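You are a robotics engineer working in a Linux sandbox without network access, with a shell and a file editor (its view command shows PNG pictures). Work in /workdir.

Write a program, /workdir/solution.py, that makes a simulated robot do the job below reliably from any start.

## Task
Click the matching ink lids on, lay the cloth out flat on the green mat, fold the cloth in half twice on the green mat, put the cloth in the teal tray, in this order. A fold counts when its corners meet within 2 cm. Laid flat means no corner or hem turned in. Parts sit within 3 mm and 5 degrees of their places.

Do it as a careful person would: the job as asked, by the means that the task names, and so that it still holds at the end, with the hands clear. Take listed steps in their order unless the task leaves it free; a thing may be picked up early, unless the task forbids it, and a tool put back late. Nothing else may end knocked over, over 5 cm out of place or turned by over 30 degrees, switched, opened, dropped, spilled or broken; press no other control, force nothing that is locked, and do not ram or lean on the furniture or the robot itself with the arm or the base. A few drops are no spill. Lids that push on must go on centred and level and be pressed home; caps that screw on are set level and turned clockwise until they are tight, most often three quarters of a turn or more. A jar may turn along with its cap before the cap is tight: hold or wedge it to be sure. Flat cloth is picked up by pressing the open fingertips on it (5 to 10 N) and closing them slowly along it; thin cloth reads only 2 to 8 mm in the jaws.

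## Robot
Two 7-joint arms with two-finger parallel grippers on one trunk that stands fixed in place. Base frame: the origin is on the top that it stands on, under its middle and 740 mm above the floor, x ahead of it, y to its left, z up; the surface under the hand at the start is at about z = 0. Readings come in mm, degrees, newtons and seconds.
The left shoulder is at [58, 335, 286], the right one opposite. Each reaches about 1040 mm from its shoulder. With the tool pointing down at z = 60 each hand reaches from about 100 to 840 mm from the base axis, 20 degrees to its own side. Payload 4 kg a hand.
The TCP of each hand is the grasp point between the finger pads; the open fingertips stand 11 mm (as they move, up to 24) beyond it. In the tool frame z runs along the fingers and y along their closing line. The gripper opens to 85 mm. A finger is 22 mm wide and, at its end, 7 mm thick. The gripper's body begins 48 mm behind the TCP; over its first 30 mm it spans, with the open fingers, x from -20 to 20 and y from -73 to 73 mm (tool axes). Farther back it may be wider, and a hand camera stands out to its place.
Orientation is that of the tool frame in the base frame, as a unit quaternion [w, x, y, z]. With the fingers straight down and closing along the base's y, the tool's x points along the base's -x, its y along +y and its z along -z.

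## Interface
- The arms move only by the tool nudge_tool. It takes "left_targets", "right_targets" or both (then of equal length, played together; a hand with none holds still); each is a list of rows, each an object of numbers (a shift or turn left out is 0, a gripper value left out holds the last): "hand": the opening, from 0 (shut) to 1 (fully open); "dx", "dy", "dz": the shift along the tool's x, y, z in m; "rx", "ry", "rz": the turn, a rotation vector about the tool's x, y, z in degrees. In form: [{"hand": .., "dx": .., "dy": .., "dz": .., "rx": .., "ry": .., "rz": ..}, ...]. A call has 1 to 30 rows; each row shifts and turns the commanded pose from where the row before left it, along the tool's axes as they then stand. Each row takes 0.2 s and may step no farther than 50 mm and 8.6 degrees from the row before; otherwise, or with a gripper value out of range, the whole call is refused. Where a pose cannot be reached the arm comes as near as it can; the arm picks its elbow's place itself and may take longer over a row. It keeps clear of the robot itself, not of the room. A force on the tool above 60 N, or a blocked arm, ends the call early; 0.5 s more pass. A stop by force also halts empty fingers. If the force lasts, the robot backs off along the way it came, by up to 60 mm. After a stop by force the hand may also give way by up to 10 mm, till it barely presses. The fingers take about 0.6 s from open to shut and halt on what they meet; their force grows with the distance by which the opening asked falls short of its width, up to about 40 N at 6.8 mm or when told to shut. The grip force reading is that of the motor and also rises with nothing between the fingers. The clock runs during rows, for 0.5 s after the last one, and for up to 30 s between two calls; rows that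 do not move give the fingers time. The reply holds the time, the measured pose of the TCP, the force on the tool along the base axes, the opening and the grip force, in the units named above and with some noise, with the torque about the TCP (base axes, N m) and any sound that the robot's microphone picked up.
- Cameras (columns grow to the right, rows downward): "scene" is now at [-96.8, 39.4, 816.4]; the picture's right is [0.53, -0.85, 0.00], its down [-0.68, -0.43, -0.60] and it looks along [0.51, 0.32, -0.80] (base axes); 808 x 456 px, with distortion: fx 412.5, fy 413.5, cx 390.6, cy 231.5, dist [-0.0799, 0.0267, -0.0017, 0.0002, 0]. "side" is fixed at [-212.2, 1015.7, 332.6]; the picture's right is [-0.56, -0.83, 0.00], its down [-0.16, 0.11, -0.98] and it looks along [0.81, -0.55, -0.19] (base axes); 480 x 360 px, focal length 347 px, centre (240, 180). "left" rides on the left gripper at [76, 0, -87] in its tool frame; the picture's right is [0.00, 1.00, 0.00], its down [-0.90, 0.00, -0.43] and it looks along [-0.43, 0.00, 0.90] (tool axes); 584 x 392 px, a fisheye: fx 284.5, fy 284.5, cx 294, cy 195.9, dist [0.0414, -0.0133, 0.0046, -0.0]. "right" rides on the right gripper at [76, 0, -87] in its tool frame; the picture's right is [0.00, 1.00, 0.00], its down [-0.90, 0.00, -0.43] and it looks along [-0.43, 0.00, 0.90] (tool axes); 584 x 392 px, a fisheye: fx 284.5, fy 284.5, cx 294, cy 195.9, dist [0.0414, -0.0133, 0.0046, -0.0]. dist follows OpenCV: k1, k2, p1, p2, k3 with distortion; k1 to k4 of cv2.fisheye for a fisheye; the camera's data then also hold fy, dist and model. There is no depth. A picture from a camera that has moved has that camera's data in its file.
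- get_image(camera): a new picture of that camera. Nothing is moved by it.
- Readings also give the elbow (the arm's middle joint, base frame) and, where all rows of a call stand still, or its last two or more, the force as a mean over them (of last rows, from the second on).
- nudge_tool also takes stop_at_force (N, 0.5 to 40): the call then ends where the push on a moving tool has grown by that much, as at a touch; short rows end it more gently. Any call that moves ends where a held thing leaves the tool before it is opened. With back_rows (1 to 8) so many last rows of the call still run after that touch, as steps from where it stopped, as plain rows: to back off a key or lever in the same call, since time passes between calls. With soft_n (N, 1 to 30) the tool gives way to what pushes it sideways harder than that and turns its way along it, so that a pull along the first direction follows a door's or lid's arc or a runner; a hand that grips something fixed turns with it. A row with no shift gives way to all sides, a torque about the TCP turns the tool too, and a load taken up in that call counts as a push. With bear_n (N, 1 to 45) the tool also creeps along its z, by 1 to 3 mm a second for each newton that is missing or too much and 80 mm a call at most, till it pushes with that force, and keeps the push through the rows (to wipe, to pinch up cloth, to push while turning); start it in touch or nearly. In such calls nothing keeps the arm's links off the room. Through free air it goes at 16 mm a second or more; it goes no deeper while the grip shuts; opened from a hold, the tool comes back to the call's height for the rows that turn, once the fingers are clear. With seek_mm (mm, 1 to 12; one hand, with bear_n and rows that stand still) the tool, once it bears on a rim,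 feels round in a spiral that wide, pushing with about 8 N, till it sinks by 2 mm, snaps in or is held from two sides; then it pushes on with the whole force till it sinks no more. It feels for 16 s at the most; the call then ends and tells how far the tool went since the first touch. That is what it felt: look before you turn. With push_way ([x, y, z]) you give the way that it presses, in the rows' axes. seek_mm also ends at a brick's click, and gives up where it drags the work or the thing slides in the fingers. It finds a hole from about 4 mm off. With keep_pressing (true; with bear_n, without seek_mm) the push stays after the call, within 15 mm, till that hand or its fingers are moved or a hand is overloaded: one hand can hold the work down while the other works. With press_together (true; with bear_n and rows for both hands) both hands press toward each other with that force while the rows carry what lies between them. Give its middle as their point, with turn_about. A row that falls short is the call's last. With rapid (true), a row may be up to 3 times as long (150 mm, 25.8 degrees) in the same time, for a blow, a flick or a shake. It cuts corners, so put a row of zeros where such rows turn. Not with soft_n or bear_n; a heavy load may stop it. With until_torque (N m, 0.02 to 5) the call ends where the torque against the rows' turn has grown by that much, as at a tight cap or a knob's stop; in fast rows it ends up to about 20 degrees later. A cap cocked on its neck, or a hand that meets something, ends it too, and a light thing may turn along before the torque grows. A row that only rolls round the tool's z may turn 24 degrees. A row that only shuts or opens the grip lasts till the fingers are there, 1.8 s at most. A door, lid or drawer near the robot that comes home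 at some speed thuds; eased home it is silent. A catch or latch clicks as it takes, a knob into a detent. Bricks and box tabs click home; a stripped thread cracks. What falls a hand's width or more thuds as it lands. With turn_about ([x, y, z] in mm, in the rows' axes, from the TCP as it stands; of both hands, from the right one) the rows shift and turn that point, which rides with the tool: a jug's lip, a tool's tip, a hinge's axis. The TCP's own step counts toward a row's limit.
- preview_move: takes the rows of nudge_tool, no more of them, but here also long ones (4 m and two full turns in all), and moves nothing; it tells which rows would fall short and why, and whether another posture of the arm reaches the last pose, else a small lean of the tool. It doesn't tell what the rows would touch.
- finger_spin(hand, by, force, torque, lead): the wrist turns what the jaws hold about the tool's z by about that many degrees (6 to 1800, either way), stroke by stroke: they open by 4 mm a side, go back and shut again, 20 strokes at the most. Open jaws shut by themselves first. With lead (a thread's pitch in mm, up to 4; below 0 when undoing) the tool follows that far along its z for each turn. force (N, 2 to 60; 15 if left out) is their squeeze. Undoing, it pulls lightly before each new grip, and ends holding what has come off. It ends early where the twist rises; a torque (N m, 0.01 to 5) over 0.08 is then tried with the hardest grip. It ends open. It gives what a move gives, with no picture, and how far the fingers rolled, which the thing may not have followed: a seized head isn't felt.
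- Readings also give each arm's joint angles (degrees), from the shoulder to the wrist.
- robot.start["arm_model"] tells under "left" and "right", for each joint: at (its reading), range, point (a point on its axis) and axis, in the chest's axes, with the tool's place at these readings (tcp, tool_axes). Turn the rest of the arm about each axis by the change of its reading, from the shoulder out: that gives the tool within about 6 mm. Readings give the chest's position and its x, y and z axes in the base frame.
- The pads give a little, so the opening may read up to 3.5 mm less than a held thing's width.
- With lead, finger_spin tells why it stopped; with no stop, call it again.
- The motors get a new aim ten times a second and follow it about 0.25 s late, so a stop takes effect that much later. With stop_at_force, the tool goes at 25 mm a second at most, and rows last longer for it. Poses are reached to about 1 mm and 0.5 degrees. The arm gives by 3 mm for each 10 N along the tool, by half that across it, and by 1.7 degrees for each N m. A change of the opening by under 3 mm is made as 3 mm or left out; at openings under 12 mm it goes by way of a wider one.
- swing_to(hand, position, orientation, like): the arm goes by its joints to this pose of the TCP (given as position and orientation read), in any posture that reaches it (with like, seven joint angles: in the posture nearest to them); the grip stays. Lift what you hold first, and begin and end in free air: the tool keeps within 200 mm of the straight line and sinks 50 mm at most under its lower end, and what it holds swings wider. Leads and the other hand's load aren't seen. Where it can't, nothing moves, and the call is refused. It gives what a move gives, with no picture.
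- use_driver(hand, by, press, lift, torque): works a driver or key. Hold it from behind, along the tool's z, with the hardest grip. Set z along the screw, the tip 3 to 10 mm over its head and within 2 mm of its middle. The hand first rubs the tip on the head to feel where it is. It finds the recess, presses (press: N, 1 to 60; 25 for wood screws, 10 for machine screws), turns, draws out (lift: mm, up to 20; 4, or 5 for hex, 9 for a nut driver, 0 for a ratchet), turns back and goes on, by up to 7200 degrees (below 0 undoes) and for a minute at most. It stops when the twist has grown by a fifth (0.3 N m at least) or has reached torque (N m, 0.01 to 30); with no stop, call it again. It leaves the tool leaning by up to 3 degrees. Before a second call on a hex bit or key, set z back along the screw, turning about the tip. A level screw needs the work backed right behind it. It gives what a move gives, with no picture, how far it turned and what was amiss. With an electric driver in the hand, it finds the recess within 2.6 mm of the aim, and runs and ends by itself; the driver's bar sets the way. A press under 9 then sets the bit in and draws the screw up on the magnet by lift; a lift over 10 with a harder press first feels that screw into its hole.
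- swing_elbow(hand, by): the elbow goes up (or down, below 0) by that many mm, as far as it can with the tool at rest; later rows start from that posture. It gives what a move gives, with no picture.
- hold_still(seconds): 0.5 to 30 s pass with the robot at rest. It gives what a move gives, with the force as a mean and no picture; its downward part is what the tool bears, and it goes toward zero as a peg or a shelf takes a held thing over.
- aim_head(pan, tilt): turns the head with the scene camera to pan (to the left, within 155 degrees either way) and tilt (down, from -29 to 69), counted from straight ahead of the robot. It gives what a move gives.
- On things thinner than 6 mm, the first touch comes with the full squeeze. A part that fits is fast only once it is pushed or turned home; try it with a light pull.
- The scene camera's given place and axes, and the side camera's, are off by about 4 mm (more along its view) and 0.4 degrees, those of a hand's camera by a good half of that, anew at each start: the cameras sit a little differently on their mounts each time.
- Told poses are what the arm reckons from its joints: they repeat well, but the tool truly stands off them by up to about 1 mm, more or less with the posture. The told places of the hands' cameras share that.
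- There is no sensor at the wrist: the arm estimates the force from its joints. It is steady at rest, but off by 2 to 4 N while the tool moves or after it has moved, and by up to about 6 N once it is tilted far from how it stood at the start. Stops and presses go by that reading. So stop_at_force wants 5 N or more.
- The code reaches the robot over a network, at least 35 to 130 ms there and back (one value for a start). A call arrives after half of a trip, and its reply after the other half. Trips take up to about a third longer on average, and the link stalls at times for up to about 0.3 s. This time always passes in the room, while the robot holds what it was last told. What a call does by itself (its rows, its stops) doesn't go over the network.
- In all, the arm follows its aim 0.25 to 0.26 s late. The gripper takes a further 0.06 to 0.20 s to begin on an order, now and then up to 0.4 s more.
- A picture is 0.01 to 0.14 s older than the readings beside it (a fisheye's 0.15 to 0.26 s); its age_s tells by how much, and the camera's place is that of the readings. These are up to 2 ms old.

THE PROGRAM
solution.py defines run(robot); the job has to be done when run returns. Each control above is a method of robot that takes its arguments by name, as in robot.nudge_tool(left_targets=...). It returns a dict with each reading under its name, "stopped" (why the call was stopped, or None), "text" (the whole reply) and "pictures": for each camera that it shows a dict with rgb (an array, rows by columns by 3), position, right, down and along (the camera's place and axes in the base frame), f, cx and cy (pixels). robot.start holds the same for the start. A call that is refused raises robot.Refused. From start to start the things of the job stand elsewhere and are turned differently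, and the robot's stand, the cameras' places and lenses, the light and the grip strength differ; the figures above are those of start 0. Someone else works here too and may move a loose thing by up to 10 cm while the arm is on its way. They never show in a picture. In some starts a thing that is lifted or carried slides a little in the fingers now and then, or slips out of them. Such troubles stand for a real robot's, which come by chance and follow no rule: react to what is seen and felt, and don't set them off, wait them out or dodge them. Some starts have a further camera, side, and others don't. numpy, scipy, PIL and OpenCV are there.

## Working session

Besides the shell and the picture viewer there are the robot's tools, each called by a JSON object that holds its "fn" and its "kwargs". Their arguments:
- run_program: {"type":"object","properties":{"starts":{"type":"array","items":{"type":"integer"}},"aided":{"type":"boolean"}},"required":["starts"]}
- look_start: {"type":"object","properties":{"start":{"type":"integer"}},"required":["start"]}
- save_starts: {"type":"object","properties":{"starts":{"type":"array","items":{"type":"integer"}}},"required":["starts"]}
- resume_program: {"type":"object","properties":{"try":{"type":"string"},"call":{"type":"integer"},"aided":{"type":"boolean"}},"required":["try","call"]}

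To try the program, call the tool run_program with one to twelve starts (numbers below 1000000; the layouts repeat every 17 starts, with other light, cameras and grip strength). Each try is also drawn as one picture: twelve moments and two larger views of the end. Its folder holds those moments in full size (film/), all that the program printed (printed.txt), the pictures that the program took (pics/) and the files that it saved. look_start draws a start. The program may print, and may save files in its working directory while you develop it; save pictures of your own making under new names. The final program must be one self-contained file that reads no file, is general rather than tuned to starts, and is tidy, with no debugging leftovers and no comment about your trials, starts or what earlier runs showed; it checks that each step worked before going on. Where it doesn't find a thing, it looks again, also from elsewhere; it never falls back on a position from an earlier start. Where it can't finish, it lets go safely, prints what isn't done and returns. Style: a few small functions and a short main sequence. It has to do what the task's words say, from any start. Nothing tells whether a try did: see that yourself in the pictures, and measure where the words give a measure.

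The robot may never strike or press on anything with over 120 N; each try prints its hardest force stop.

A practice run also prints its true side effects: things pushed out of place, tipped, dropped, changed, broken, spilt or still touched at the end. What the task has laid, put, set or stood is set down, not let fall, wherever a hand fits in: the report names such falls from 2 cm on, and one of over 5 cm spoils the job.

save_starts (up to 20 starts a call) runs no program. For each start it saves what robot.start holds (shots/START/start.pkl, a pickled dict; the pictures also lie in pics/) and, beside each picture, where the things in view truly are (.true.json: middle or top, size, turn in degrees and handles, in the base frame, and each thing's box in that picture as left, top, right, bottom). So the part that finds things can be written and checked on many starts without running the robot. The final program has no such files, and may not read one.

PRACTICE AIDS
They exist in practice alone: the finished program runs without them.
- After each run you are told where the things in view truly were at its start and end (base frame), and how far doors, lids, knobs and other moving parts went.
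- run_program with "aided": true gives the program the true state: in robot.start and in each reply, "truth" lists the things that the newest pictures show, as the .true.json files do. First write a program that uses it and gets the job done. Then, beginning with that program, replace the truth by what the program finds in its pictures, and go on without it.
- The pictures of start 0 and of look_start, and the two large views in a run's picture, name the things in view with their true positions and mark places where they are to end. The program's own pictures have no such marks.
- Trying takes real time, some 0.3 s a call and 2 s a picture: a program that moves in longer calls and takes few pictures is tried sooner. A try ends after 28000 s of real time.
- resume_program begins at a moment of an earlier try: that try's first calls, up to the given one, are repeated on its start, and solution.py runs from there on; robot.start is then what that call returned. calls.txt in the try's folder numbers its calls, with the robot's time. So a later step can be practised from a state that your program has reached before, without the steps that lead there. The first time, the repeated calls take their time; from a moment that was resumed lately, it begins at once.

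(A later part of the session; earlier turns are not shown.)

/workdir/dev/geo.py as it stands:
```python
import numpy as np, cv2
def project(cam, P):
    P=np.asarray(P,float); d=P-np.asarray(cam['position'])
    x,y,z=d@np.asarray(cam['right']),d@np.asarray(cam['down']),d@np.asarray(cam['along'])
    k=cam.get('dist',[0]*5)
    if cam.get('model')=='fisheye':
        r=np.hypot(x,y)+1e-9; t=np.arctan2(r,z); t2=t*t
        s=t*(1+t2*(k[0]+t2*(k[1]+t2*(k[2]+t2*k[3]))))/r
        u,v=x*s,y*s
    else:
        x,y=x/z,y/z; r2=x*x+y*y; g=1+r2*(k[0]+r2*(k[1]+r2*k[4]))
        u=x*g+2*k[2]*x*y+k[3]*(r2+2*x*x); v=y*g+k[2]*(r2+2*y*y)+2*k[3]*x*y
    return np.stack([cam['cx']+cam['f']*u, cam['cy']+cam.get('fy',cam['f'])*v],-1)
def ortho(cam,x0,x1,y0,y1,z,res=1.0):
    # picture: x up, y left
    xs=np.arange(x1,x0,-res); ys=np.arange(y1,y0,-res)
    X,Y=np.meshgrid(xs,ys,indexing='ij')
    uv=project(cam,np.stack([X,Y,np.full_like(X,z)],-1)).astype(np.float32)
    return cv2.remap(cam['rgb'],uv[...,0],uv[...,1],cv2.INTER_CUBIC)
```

View /tmp/a.png

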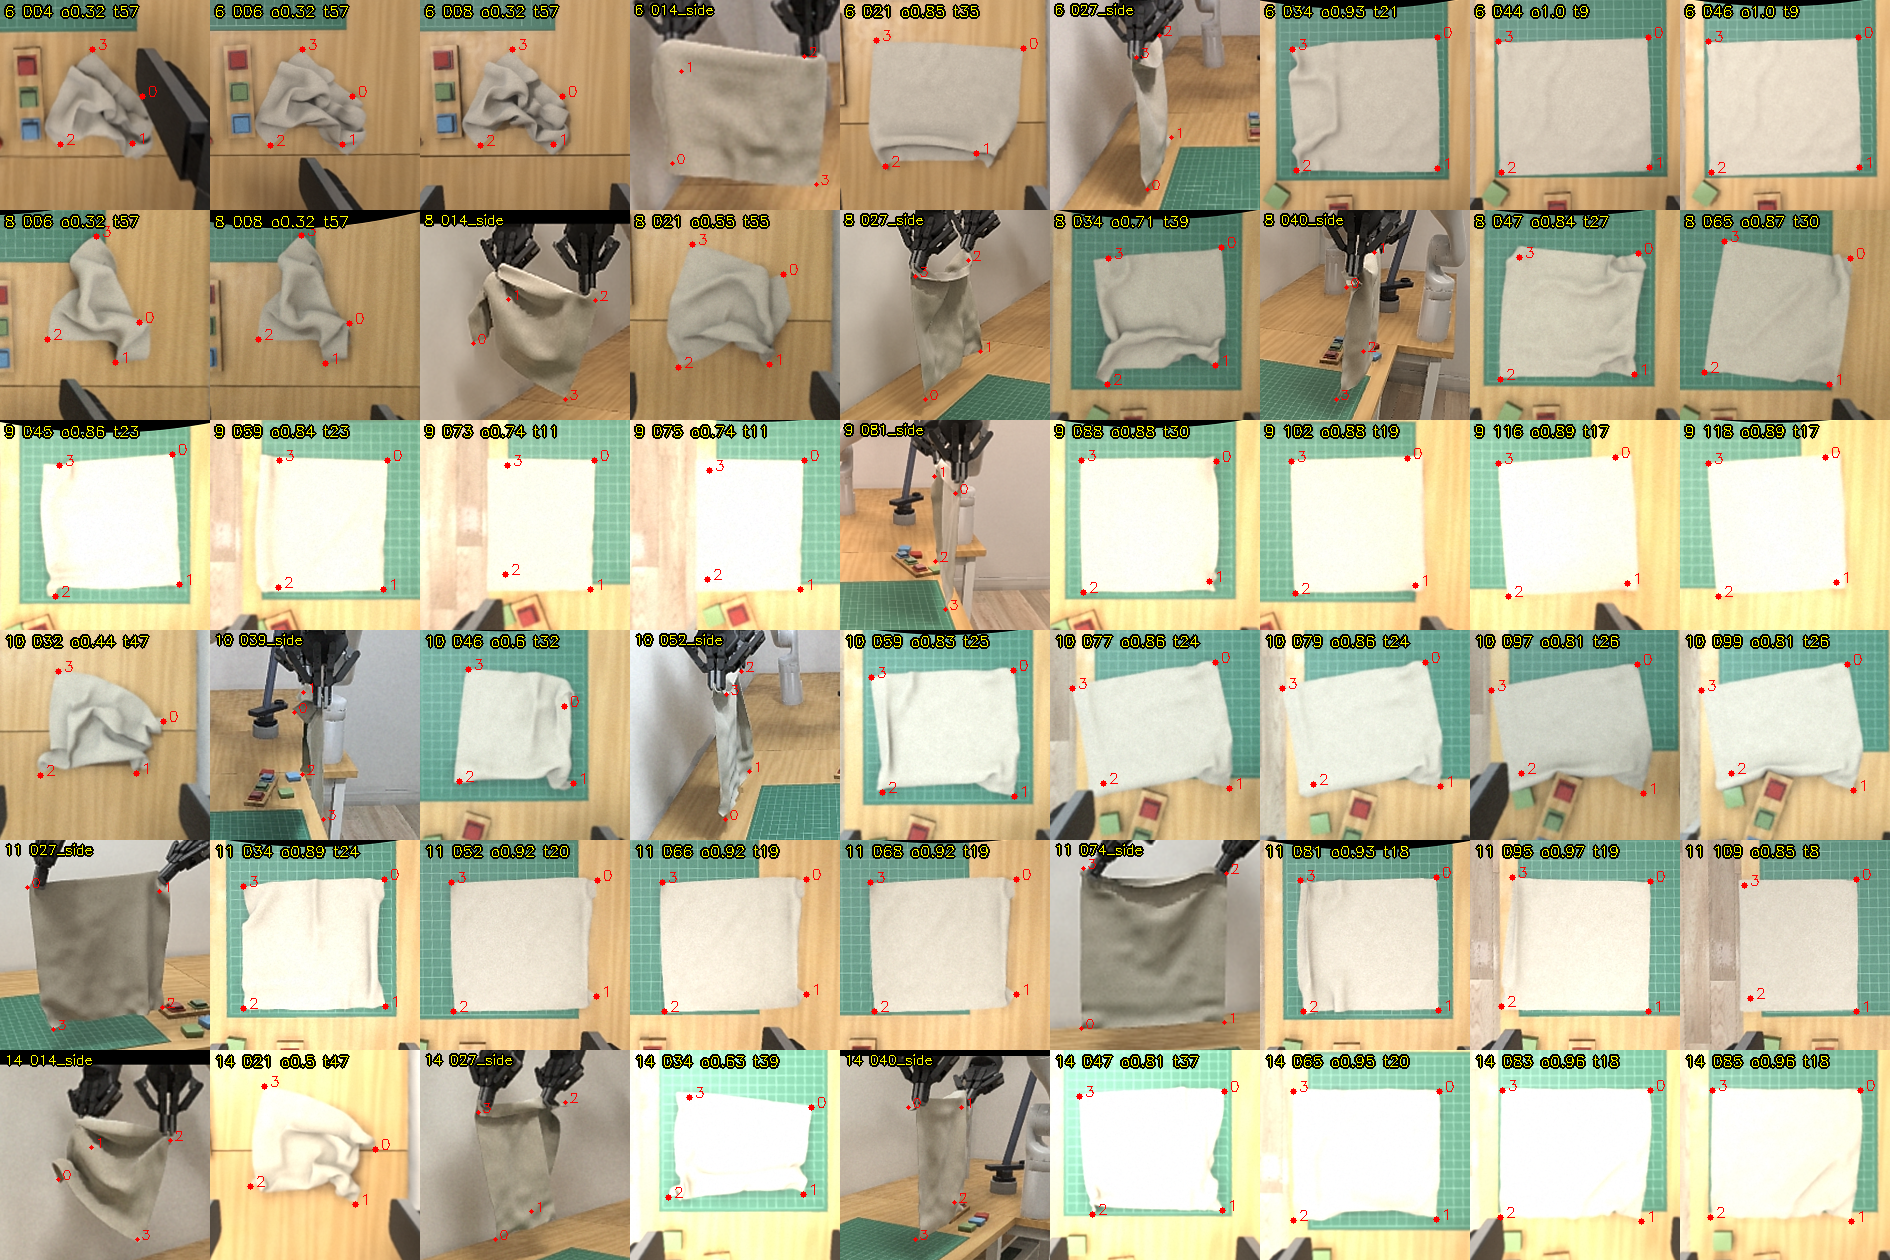

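View /workdir/start0/pics/000_scene.png

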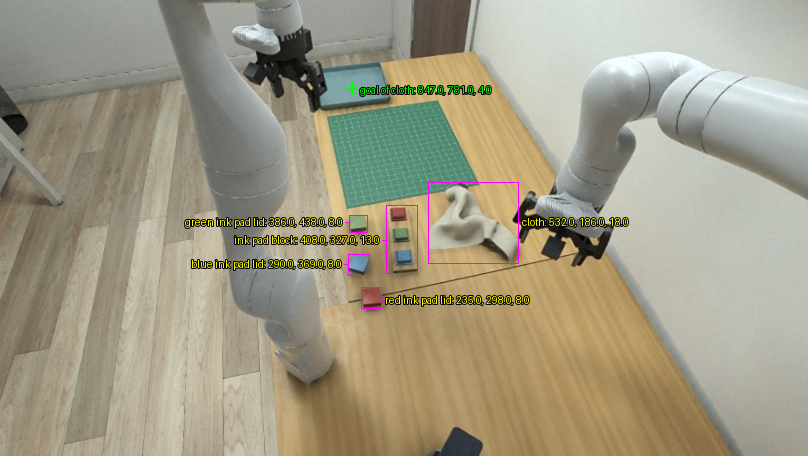

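```bash
cd /workdir; grep -h PARAM runs/037_start{0,1,2,3,4,5,6,8,9,10,11,14}/log.txt; cut -c1-260 runs/037_start2/log.txt | sed -n '22,75p'
```

```text
PARAM {'passes': 3, 'rounds': 2, 'inset': 15, 'opening': 50, 'slack': 22}
PARAM {'passes': 3, 'rounds': 2, 'inset': 15, 'opening': 50, 'slack': 22}
PARAM {'passes': 3, 'rounds': 2, 'inset': 15, 'opening': 42, 'slack': 5}
PARAM {'passes': 3, 'rounds': 2, 'inset': 30, 'opening': 50, 'slack': 22}
PARAM {'passes': 3, 'rounds': 2, 'inset': 15, 'opening': 50, 'slack': 5}
PARAM {'passes': 3, 'rounds': 2, 'inset': 30, 'opening': 42, 'slack': 5}
PARAM {'passes': 3, 'rounds': 2, 'inset': 15, 'opening': 42, 'slack': 22}
PARAM {'passes': 3, 'rounds': 2, 'inset': 30, 'opening': 42, 'slack': 22}
PARAM {'passes': 3, 'rounds': 2, 'inset': 22, 'opening': 42, 'slack': 5}
PARAM {'passes': 3, 'rounds': 2, 'inset': 30, 'opening': 42, 'slack': 22}
PARAM {'passes': 3, 'rounds': 2, 'inset': 15, 'opening': 50, 'slack': 5}
PARAM {'passes': 3, 'rounds': 2, 'inset': 30, 'opening': 50, 'slack': 22}
[17] t=26.9 l n=2 p=[363.1, 369.3, 99.6, 29.0, 0.3, 0.1] F=[-1.0, -2.4, -1.9] w=85.3 gf=0.0 
[18] t=28.6 l n=5 p=[317.1, 323.8, 300.2, 44.8, 10.5, -0.2] F=[-0.1, -0.9, 0.1] w=85.3 gf=0.0 r n=5 p=[331.0, -200.4, 245.0, 20.1, -0.1, 0.1] F=[0.9, 1.2, 0.9] w=85.3 gf=0.0 
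[19] picture left [[552.0, 176.0, 1.0], [464.0, 150.0, 3.0], [380.0, 269.0, 22.0], [561.0, 263.0, 3.0]] 0.2 52.0
PASS [-1.0, 0.0] [[-373.0, -149.0], [-355.0, -15.0]]
[20] t=32.2 r n=12 p=[481.8, 164.8, 73.0, 37.1, 0.1, 0.2] F=[-1.0, -0.7, 1.2] w=42.5 gf=0.1 l n=12 p=[400.5, 272.4, 70.9, 81.7, 0.1, -0.2] F=[-1.3, -2.2, 0.1] w=42.2 gf=0.2 
[21] t=33.4 r n=3 p=[481.8, 165.8, 24.5, 37.1, 0.3, 0.0] F=[-0.9, -1.0, 7.1] w=42.8 gf=0.9 l n=3 p=[403.1, 272.5, 24.3, 81.7, 0.1, -0.9] F=[0.2, -2.3, 11.5] w=42.8 gf=2.6 
[22] t=41.2 r n=9 p=[481.8, 166.4, 28.4, 37.2, 0.1, 0.4] F=[-1.4, -2.2, 8.3] w=7.5 gf=22.4 l n=9 p=[401.6, 272.4, 26.7, 81.7, 0.3, -0.7] F=[-3.0, -0.5, 14.2] w=2.7 gf=44.6 
GRIP [7.5, 2.7]
[23] t=45.0 r n=15 p=[677.4, 194.3, 352.7, 44.7, 33.9, 0.2] F=[1.5, -3.6, 0.7] w=4.8 gf=7.9 l n=15 p=[565.6, 322.5, 349.1, 89.4, 0.2, -0.5] F=[-0.9, -1.5, -2.4] w=2.7 gf=44.7 
[24] t=47.6 r n=8 p=[693.3, 179.0, 351.9, 45.5, 34.9, 0.4] F=[-2.7, -0.8, 0.9] w=3.7 gf=44.5 l n=8 p=[546.9, 341.2, 350.6, 89.4, 0.0, -0.6] F=[1.0, -2.9, 1.0] w=2.7 gf=44.5 ["stopped in row 8 (right hand): the force on the tool changed by as much as was asked;
   resync right [-4.9, 6.5, 0.9, 0.8, -0.1, 0.4]
   resync left [0.7, -4.4, 1.6, -0.4, 0.0, -0.6]
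SPAN 192.8
[25] picture side [[741.0, 174.0, 217.0], [687.0, 163.0, 310.0], [546.0, 336.0, 325.0], [588.0, 309.0, 135.0]] 0.2 354.0
[26] t=52.2 r n=18 p=[466.3, -29.4, 36.5, 43.8, 0.0, -0.3] F=[0.3, 0.5, 2.0] w=3.1 gf=45.2 l n=18 p=[329.8, 109.0, 36.1, 89.8, 0.3, 0.5] F=[1.3, -1.9, 0.5] w=2.7 gf=44.3 
[27] t=53.0 r n=1 p=[468.0, -28.1, 28.7, 43.8, 0.5, -0.2] F=[-2.0, -2.4, 15.3] w=3.1 gf=44.9 l n=1 p=[330.9, 108.3, 26.8, 89.8, 0.1, 0.2] F=[-1.6, 0.9, 14.1] w=2.7 gf=44.7 
[28] t=55.0 r n=1 p=[468.6, -28.7, 26.7, 43.9, 0.3, -0.2] F=[-0.6, -1.3, 10.1] w=12.2 gf=0.1 l n=1 p=[331.1, 108.0, 26.8, 89.7, -0.2, -0.0] F=[-1.4, -0.6, 12.0] w=13.3 gf=0.5 
[29] t=58.6 r n=7 p=[468.3, -29.3, 23.2, 43.8, 0.1, -0.4] F=[0.0, 0.3, 6.7] w=40.8 gf=0.8 l n=7 p=[330.4, 108.9, 22.6, 89.8, 0.1, 0.2] F=[-2.7, -2.2, 6.9] w=43.5 gf=1.7 
[30] t=60.2 r n=4 p=[466.5, -29.4, 132.3, 43.8, 0.1, -0.1] F=[-0.6, -1.0, 0.0] w=43.2 gf=0.1 l n=4 p=[330.4, 109.0, 131.7, 89.9, 0.3, 0.3] F=[-1.0, -0.8, -0.2] w=42.5 gf=0.0 
[31] t=62.3 l n=7 p=[475.8, 114.0, 370.6, 44.7, 9.7, 0.5] F=[-1.9, -0.9, -1.9] w=85.3 gf=0.0 r n=7 p=[325.7, -197.5, 244.5, 19.5, 0.1, 0.1] F=[0.1, -1.6, 0.6] w=85.3 gf=0.1 
   resync right [-4.3, 2.5, 0.5, -0.5, 0.1, 0.1]
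[32] picture left [[584.0, 70.0, 1.0], [485.0, -82.0, 5.0], [310.0, 108.0, 1.0], [482.0, 244.0, 2.0]] 0.5 37.0
   cloth [-430.7, -193.0] 0.5 False [[-539.1, -328.4], [-368.4, -315.9], [-317.5, -100.3], [-529.8, -67.4]]
[33] t=63.5 l n=2 p=[427.7, 48.1, 399.4, 44.7, 10.1, 0.5] F=[-0.8, -2.6, -0.5] w=85.3 gf=0.0 r n=2 p=[330.6, -200.3, 244.1, 19.5, -0.1, -0.1] F=[0.9, -0.3, 0.5] w=85.3 gf=0.1 
[34] picture left [[584.0, 70.0, 1.0], [485.0, -82.0, 5.0], [310.0, 108.0, 1.0], [482.0, 244.0, 2.0]] 0.5 37.0
   cloth [-433.2, -191.1] 0.5 True [[-543.5, -326.1], [-368.6, -311.4], [-323.0, -92.7], [-533.1, -66.2]]
FLAWS [-473.4, -228.0] -8.5 [275.0, 312.0] [(90, [-1, -1]), (83, [-1, 0]), (74, [1, -1]), (49, [0, -1]), (39, [-1, 1]), (12, [1, 0]), (9, [0, 1]), (4, [1, 1])]
   side [-1.0, 0.0] [np.float64(0.71), np.float64(0.63)] 260.1 3.0
   side [0.0, -1.0] [np.float64(0.63), np.float64(0.91)] 175.6 3.7
   side [1.0, 0.0] [np.float64(0.91), np.float64(0.93)] 223.4 3.8
   side [0.0, 1.0] [np.float64(0.93), np.float64(0.71)] 211.8 3.8
PASS [1.0, 0.0] [[-380.0, -291.0], [-341.0, -107.0]]
[35] t=66.8 r n=11 p=[575.3, 54.6, 72.8, 32.7, 14.8, -0.4] F=[0.9, 0.0, 1.5] w=42.5 gf=0.0 l n=11 p=[473.6, 218.5, 70.9, 78.1, 0.1, 0.2] F=[-1.7, -0.7, -0.5] w=41.5 gf=0.1 
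[36] t=68.1 r n=3 p=[575.0, 54.9, 25.1, 32.6, 15.0, -0.2] F=[-0.5, -2.6, 7.5] w=42.8 gf=1.1 l n=3 p=[474.0, 217.4, 24.0, 78.1, 0.1, 0.2] F=[-2.7, -1.0, 11.5] w=42.2 gf=1.6 
[37] t=76.5 r n=9 p=[574.3, 57.3, 27.3, 32.7, 15.3, -0.1] F=[-0.1, 1.9, 7.8] w=4.8 gf=9.0 l n=9 p=[476.2, 217.1, 26.4, 78.2, 0.4, -0.3] F=[-1.0, -3.3, 10.5] w=3.7 gf=5.9 
GRIP [4.8, 3.7]
[38] t=80.8 r n=15 p=[440.4, -53.6, 350.2, 44.6, 15.0, -0.1] F=[0.1, -1.4, 0.4] w=4.4 gf=6.5 l n=15 p=[313.2, 84.5, 349.6, 89.7, 0.2, 0.5] F=[-2.8, 0.2, -1.5] w=1.7 gf=44.9 
[39] t=82.5 r n=6 p=[445.9, -59.3, 349.8, 44.7, 14.7, 0.5] F=[-1.1, 1.4, -0.1] w=4.4 gf=6.5 l n=6 p=[307.2, 91.5, 350.2, 90.0, -0.3, -0.2] F=[0.5, -2.5, -1.3] w=1.7 gf=45.0 ["stopped in row 5 (left hand): the force on the tool changed by as much as was asked; 
   resync right [-10.4, 10.6, -1.2, 0.0, -0.3, 0.5]
   resync left [11.2, -9.3, 1.2, 0.3, -0.3, -0.2]
SPAN 179.4
[40] picture side [[450.0, -50.0, 294.0], [441.0, -127.0, 142.0], [287.0, 73.0, 119.0], [316.0, 89.0, 289.0]] 0.2 342.0
[41] t=87.0 r n=18 p=[671.4, 169.6, 38.8, 44.4, 15.0, -0.7] F=[0.6, -1.0, 1.1] w=4.4 gf=5.7 l n=18 p=[538.9, 310.5, 35.6, 89.7, 0.6, 0.6] F=[-1.8, -2.9, 0.0] w=1.7 gf=44.5 
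   resync right [6.9, -5.1, 0.8, -0.3, 0.0, -0.7]
[42] t=88.1 r n=2 p=[664.8, 175.8, 27.7, 44.7, 15.3, -0.1] F=[1.1, -2.5, 5.2] w=4.4 gf=6.4 l n=2 p=[540.4, 310.0, 26.1, 89.7, 0.6, 0.4] F=[-3.6, -2.0, 9.4] w=1.7 gf=44.5 
[43] t=89.5 r n=1 p=[664.7, 175.4, 27.6, 44.6, 15.4, -0.1] F=[1.9, -2.6, 4.4] w=12.2 gf=0.1 l n=1 p=[540.3, 310.0, 26.2, 89.7, 0.3, 0.0] F=[-1.6, -1.6, 7.2] w=12.2 gf=0.1 
[44] t=92.1 r n=7 p=[664.8, 175.2, 25.3, 44.6, 15.2, 0.2] F=[1.3, -1.9, 4.4] w=42.2 gf=0.1 l n=7 p=[539.9, 310.4, 22.6, 89.5, 0.3, 0.5] F=[-2.2, -2.3, 5.0] w=43.2 gf=1.1 
[45] t=93.7 r n=4 p=[663.9, 174.6, 134.5, 44.6, 16.9, 0.0] F=[0.8, -1.5, 0.8] w=41.5 gf=0.0 l n=4 p=[539.7, 308.9, 131.7, 89.5, 0.5, 0.7] F=[-1.4, -1.8, -1.5] w=42.5 gf=0.0 
[46] t=97.5 l n=12 p=[474.1, 113.4, 368.5, 44.4, 9.9, 0.7] F=[-1.0, -0.7, -1.5] w=84.7 gf=0.0 r n=12 p=[329.3, -199.6, 243.2, 20.0, 0.2, -0.2] F=[1.0, -0.1, -0.5] w=85.3 gf=0.1 
[47] picture left [[661.0, 196.0, 1.0], [600.0, -34.0, 1.0], [365.0, 162.0, 3.0], [542.0, 270.0, 1.0]] 0.7 38.0
   cloth [-346.3, -196.8] 0.7 True [[-429.7, -367.1], [-203.2, -264.1], [-232.7, -89.3], [-456.6, -70.2]]
FLAWS [-324.0, -222.2] -0.5 [275.0, 312.0] [(105, [1, -1]), (46, [1, 1]), (41, [0, -1]), (28, [-1, -1]), (25, [1, 0]), (3, [-1, 1]), (0, [0, 1]), (-1, [-1, 0])]
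   side [-1.0, 0.0] [np.float64(0.91), np.float64(0.9)] 298.1 3.8
   side [0.0, -1.0] [np.float64(0.9), np.float64(0.9)] 248.8 4.0
```

```bash
cd /workdir; python3 dev/grid.py 037 left,side 190 0,1,2,3,4,5 3:13
```

```text
(no output)
```

View /tmp/a.png

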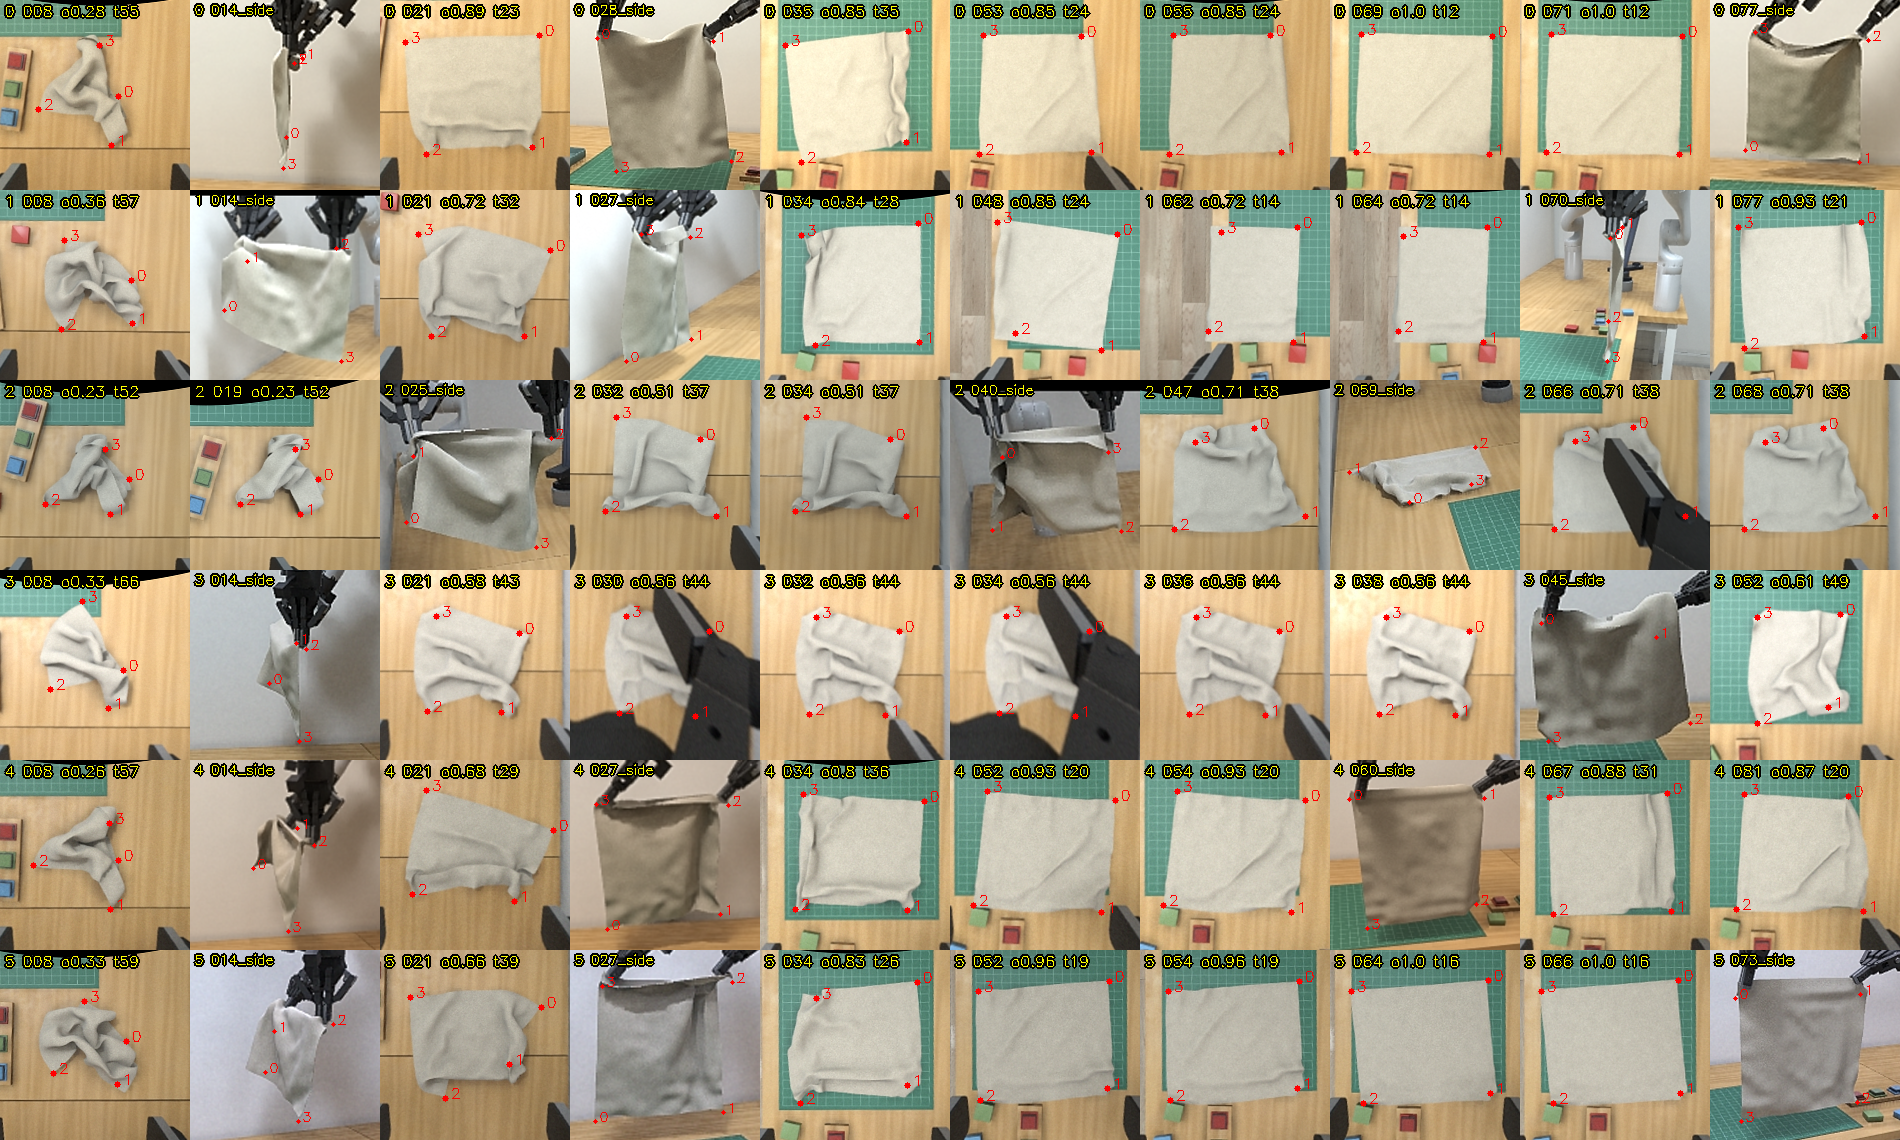

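```bash
cd /workdir; cut -c1-330 runs/037_start2/log.txt | sed -n '76,102p'; echo; grep -n "" runs/037_start3/log.txt | cut -c1-330 | sed -n '33,56p'
```

```text
   side [1.0, 0.0] [np.float64(0.9), np.float64(0.72)] 177.3 3.3
   side [0.0, 1.0] [np.float64(0.72), np.float64(0.91)] 224.7 3.8
PASS [0.0, -1.0] [[-419.0, -346.0], [-226.0, -258.0]]
[48] t=100.3 r n=10 p=[543.2, -44.4, 151.1, 61.9, 23.9, -0.2] F=[1.3, -0.7, -0.2] w=42.5 gf=0.1 l n=10 p=[629.8, 177.5, 161.3, 65.1, 14.4, 1.4] F=[-0.6, -1.3, -2.6] w=42.2 gf=0.0 ['the right forearm leant on something, up to 23 N', 'stops so far: 1, the hardest at 60 N', 'stopped in row 9 (right hand): the force on the tool pass
   resync right [-40.5, -25.0, 77.2, -7.2, -5.1, -0.2]
   resync left [-31.6, -7.1, 87.7, -4.0, -0.6, 1.4]
[49] t=101.3 r n=7 p=[544.3, -42.1, 145.6, 62.3, 24.1, -0.3] F=[1.0, -2.7, 2.0] w=42.5 gf=0.1 l n=7 p=[632.1, 176.3, 157.3, 65.2, 14.4, 1.2] F=[-0.7, -0.4, -3.3] w=42.2 gf=0.0 ['the right forearm leant on something, up to 22 N', 'stops so far: 2, the hardest at 60 N', 'stopped in row 2 (right hand): the arm was blocked; the comm
   resync right [-39.4, -22.7, 123.7, -6.9, -4.9, -0.3]
   resync left [-29.3, -8.3, 135.7, -3.9, -0.6, 1.2]
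[50] t=102.5 r n=12 p=[552.6, -12.9, 108.2, 66.8, 27.1, -0.1] F=[0.6, -3.1, 1.7] w=37.7 gf=0.1 l n=12 p=[644.1, 180.0, 100.3, 66.8, 14.6, 1.1] F=[-2.7, -0.7, -4.1] w=38.4 gf=0.0 ['the right forearm leant on something, up to 49 N', 'stops so far: 3, the hardest at 60 N', 'stopped in row 3 (right hand): the arm was blocked; the co
   resync right [-31.1, 6.5, 83.9, -2.4, -1.9, -0.1]
   resync left [-17.3, -4.6, 76.3, -2.3, -0.4, 1.1]
GRIP [37.7, 38.4]
[51] t=103.5 r n=21 p=[547.8, -5.8, 114.3, 68.2, 27.4, 0.9] F=[1.0, -2.2, 2.4] w=0.0 gf=36.2 l n=21 p=[650.6, 180.7, 121.4, 67.4, 15.1, 0.0] F=[-1.4, -1.5, 1.7] w=0.0 gf=33.7 ['the right forearm leant on something, up to 27 N', 'stops so far: 4, the hardest at 60 N', 'stopped in row 2 (right hand): the arm was blocked; the comma
   resync right [135.8, -542.2, -230.8, 23.5, -37.6, 0.9]
   resync left [76.4, -516.3, -229.6, 22.7, 0.1, 0.0]
[52] t=111.5 r n=30 p=[518.6, 100.5, 160.6, 63.4, 34.3, 1.0] F=[1.5, -2.5, 0.6] w=0.0 gf=35.9 l n=30 p=[634.9, 284.7, 163.0, 63.3, 15.0, 0.3] F=[-1.1, -0.5, -0.8] w=0.0 gf=33.5 ['stops so far: 4, the hardest at 60 N']
[53] t=118.3 r n=30 p=[490.4, 206.9, 206.6, 59.2, 41.3, 0.4] F=[0.6, -3.2, 1.4] w=0.0 gf=36.1 l n=30 p=[621.3, 389.4, 208.5, 58.8, 14.9, 0.3] F=[0.2, -2.2, -0.7] w=0.0 gf=33.5 ['stops so far: 4, the hardest at 60 N']
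[54] t=124.9 r n=30 p=[462.3, 313.4, 252.1, 54.4, 47.7, 0.3] F=[0.2, -2.8, 1.7] w=0.0 gf=36.3 l n=30 p=[607.3, 493.7, 254.4, 54.4, 14.8, 0.2] F=[-1.1, -0.8, -0.1] w=0.0 gf=33.3 ['stops so far: 4, the hardest at 60 N']
[55] t=132.2 r n=30 p=[433.5, 419.6, 298.5, 49.5, 54.9, 0.2] F=[0.6, -2.6, 2.3] w=0.0 gf=36.1 l n=30 p=[592.5, 597.0, 299.9, 50.1, 14.8, 0.1] F=[-1.5, -3.2, -1.6] w=0.0 gf=34.0 ['stops so far: 4, the hardest at 60 N']
[56] t=138.8 r n=30 p=[405.5, 525.9, 343.9, 44.9, 61.7, 0.0] F=[-0.3, -2.7, 2.7] w=0.0 gf=36.2 l n=30 p=[578.1, 701.1, 346.8, 45.6, 14.9, 0.1] F=[-1.1, -2.1, -1.6] w=0.0 gf=33.8 ['stops so far: 4, the hardest at 60 N']
[57] t=139.6 r n=1 p=[404.5, 528.8, 345.7, 44.9, 61.7, -0.0] F=[0.0, -3.4, 0.6] w=0.0 gf=36.6 l n=1 p=[577.1, 704.0, 347.3, 45.6, 14.9, 0.1] F=[-1.3, -1.6, -1.6] w=0.0 gf=33.8 ['stops so far: 4, the hardest at 60 N']
   resync left [-4.7, -0.5, -3.7, 0.9, -0.1, 0.1]
SPAN 206.2
[58] ELBOW right [-72.3, 5.2, 48.1] [-4.7, -20.8, 71.0] [-58.4, -2.9, 64.1] [86.8, 63.6, 47.0, 29.2, -11.2, 39.0, -34.4] p_width: 0.0 right_finger_force: 35.9 right_joint angles: [86.8, 63.6, 47.0, 29.2, -11.2, 39.0, -34.4] right_elbow: [87.8, 48.1, 468.9] chest position: [0.0, -0.1, 285.7] chest axes: [[1.0, 0.0, 0.0], [0.0, 1.
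[59] picture side [[661.0, 196.0, 1.0], [600.0, -34.0, 1.0], [365.0, 162.0, 3.0], [542.0, 270.0, 1.0]] 0.7 38.0
[60] t=145.3 r n=16 p=[624.4, 339.9, 38.0, 44.6, 32.1, 0.3] F=[0.0, -1.6, 0.8] w=0.0 gf=36.1 l n=16 p=[776.0, 487.4, 38.1, 44.7, 15.0, 0.0] F=[-0.8, 0.1, -0.5] w=0.0 gf=33.5 ['stops so far: 4, the hardest at 60 N']

33:   side [-1.0, 0.0] [np.float64(0.95), np.float64(0.68)] 193.2 3.3
34:   side [0.0, -1.0] [np.float64(0.68), np.float64(0.95)] 186.4 3.8
35:   side [1.0, 0.0] [np.float64(0.95), np.float64(0.73)] 249.2 3.7
36:   side [0.0, 1.0] [np.float64(0.73), np.float64(0.95)] 225.2 3.8
37:PASS [0.0, 1.0] [[-331.0, -106.0], [-520.0, -117.0]]
38:[22] t=46.3 r n=9 p=[349.3, 75.4, 70.8, 47.5, 35.6, 0.1] F=[2.8, -1.1, 0.3] w=50.0 gf=0.1 l n=9 p=[475.0, 221.7, 71.2, 48.3, 14.7, 0.2] F=[0.1, 0.2, 0.6] w=50.0 gf=0.0 
39:[23] t=47.5 r n=3 p=[349.7, 78.5, 23.5, 47.4, 36.1, 0.7] F=[-0.3, 0.2, 10.3] w=50.8 gf=1.2 l n=3 p=[476.6, 220.7, 23.4, 48.3, 14.8, -0.1] F=[1.7, -1.4, 8.6] w=51.2 gf=2.1 
40:[24] t=59.6 r n=9 p=[350.2, 78.3, 27.0, 47.8, 36.0, 0.0] F=[1.5, 1.4, 8.4] w=0.0 gf=23.0 l n=9 p=[477.0, 219.5, 27.0, 48.3, 14.9, -0.4] F=[2.7, -2.6, 9.4] w=4.8 gf=3.9 
41:GRIP [0.0, 4.8]
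42:[25] t=60.5 r n=1 p=[350.2, 78.3, 27.0, 47.8, 36.0, 0.0] F=[1.6, 1.3, 8.2] w=0.0 gf=23.9 l n=1 p=[477.0, 219.5, 27.0, 48.3, 14.9, -0.4] F=[2.6, -2.5, 9.4] w=4.8 gf=3.7 
43:[26] t=62.4 r n=1 p=[351.3, 77.8, 27.3, 47.6, 36.0, 0.0] F=[2.8, 0.1, 10.5] w=14.8 gf=0.3 l n=1 p=[476.6, 220.3, 26.3, 48.5, 14.7, 0.1] F=[-0.1, -2.8, 6.7] w=15.1 gf=0.4 
44:[27] t=65.4 r n=7 p=[351.1, 77.5, 23.5, 47.5, 35.8, 0.3] F=[1.6, 1.6, 9.6] w=50.8 gf=0.2 l n=7 p=[476.0, 221.4, 22.9, 48.4, 15.0, 0.3] F=[-0.3, -1.5, 7.0] w=50.3 gf=0.9 
45:[28] t=67.6 r n=4 p=[348.9, 75.3, 130.5, 47.5, 35.3, 0.1] F=[1.9, -0.2, 0.7] w=50.0 gf=0.0 l n=4 p=[476.0, 220.8, 130.0, 48.4, 14.9, 0.6] F=[0.4, -1.5, 1.1] w=49.6 gf=0.1 
46:[29] t=69.7 l n=8 p=[573.5, 468.6, 369.4, 44.9, 9.7, 0.3] F=[1.0, -0.7, -0.2] w=85.2 gf=0.0 r n=8 p=[328.0, -197.4, 241.5, 19.6, 0.7, 0.5] F=[1.7, 0.6, 1.8] w=84.8 gf=0.1 
47:[30] picture left [[602.0, 74.0, 1.0], [441.0, -38.0, 5.0], [318.0, 87.0, 1.0], [489.0, 235.0, 1.0]] 0.6 44.0
48:   cloth [-334.5, -91.8] 0.1 False [[-307.9, -146.4], [-288.8, -112.4], [-316.4, -65.8], [-399.1, -53.0]]
49:[31] t=72.3 l n=8 p=[424.0, 186.7, 399.3, 45.1, 9.9, 0.5] F=[-0.5, -2.3, 0.0] w=85.2 gf=0.1 r n=8 p=[328.3, -197.6, 241.2, 19.6, 0.5, 0.3] F=[1.5, 0.9, 1.8] w=84.8 gf=0.0 
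50:[32] picture left [[602.0, 74.0, 1.0], [441.0, -38.0, 5.0], [318.0, 87.0, 1.0], [489.0, 235.0, 1.0]] 0.6 44.0
51:   cloth [-420.2, -173.1] 0.5 False [[-539.2, -288.0], [-361.0, -309.2], [-315.4, -72.7], [-540.2, -83.3]]
52:[33] t=75.4 l n=8 p=[594.8, 488.5, 399.7, 45.1, 9.9, 0.5] F=[0.4, -0.6, 0.7] w=85.2 gf=0.1 r n=8 p=[328.3, -197.6, 241.2, 19.7, 0.5, 0.3] F=[1.3, 0.8, 1.9] w=84.8 gf=0.1 
53:[34] picture left [[602.0, 74.0, 1.0], [441.0, -38.0, 5.0], [318.0, 87.0, 1.0], [489.0, 235.0, 1.0]] 0.6 44.0
54:[35] t=78.5 l n=8 p=[476.1, 185.9, 398.7, 45.1, 9.8, 0.5] F=[-0.9, -2.0, 0.3] w=85.2 gf=0.0 r n=8 p=[328.3, -197.5, 241.4, 19.7, 0.5, 0.3] F=[1.4, 0.8, 1.9] w=84.8 gf=0.1 
55:[36] picture left [[602.0, 74.0, 1.0], [441.0, -38.0, 5.0], [318.0, 87.0, 1.0], [489.0, 235.0, 1.0]] 0.6 44.0
56:   cloth [-416.9, -172.4] 0.5 False [[-549.3, -279.6], [-358.3, -309.3], [-312.7, -72.7], [-534.4, -82.3]]
```

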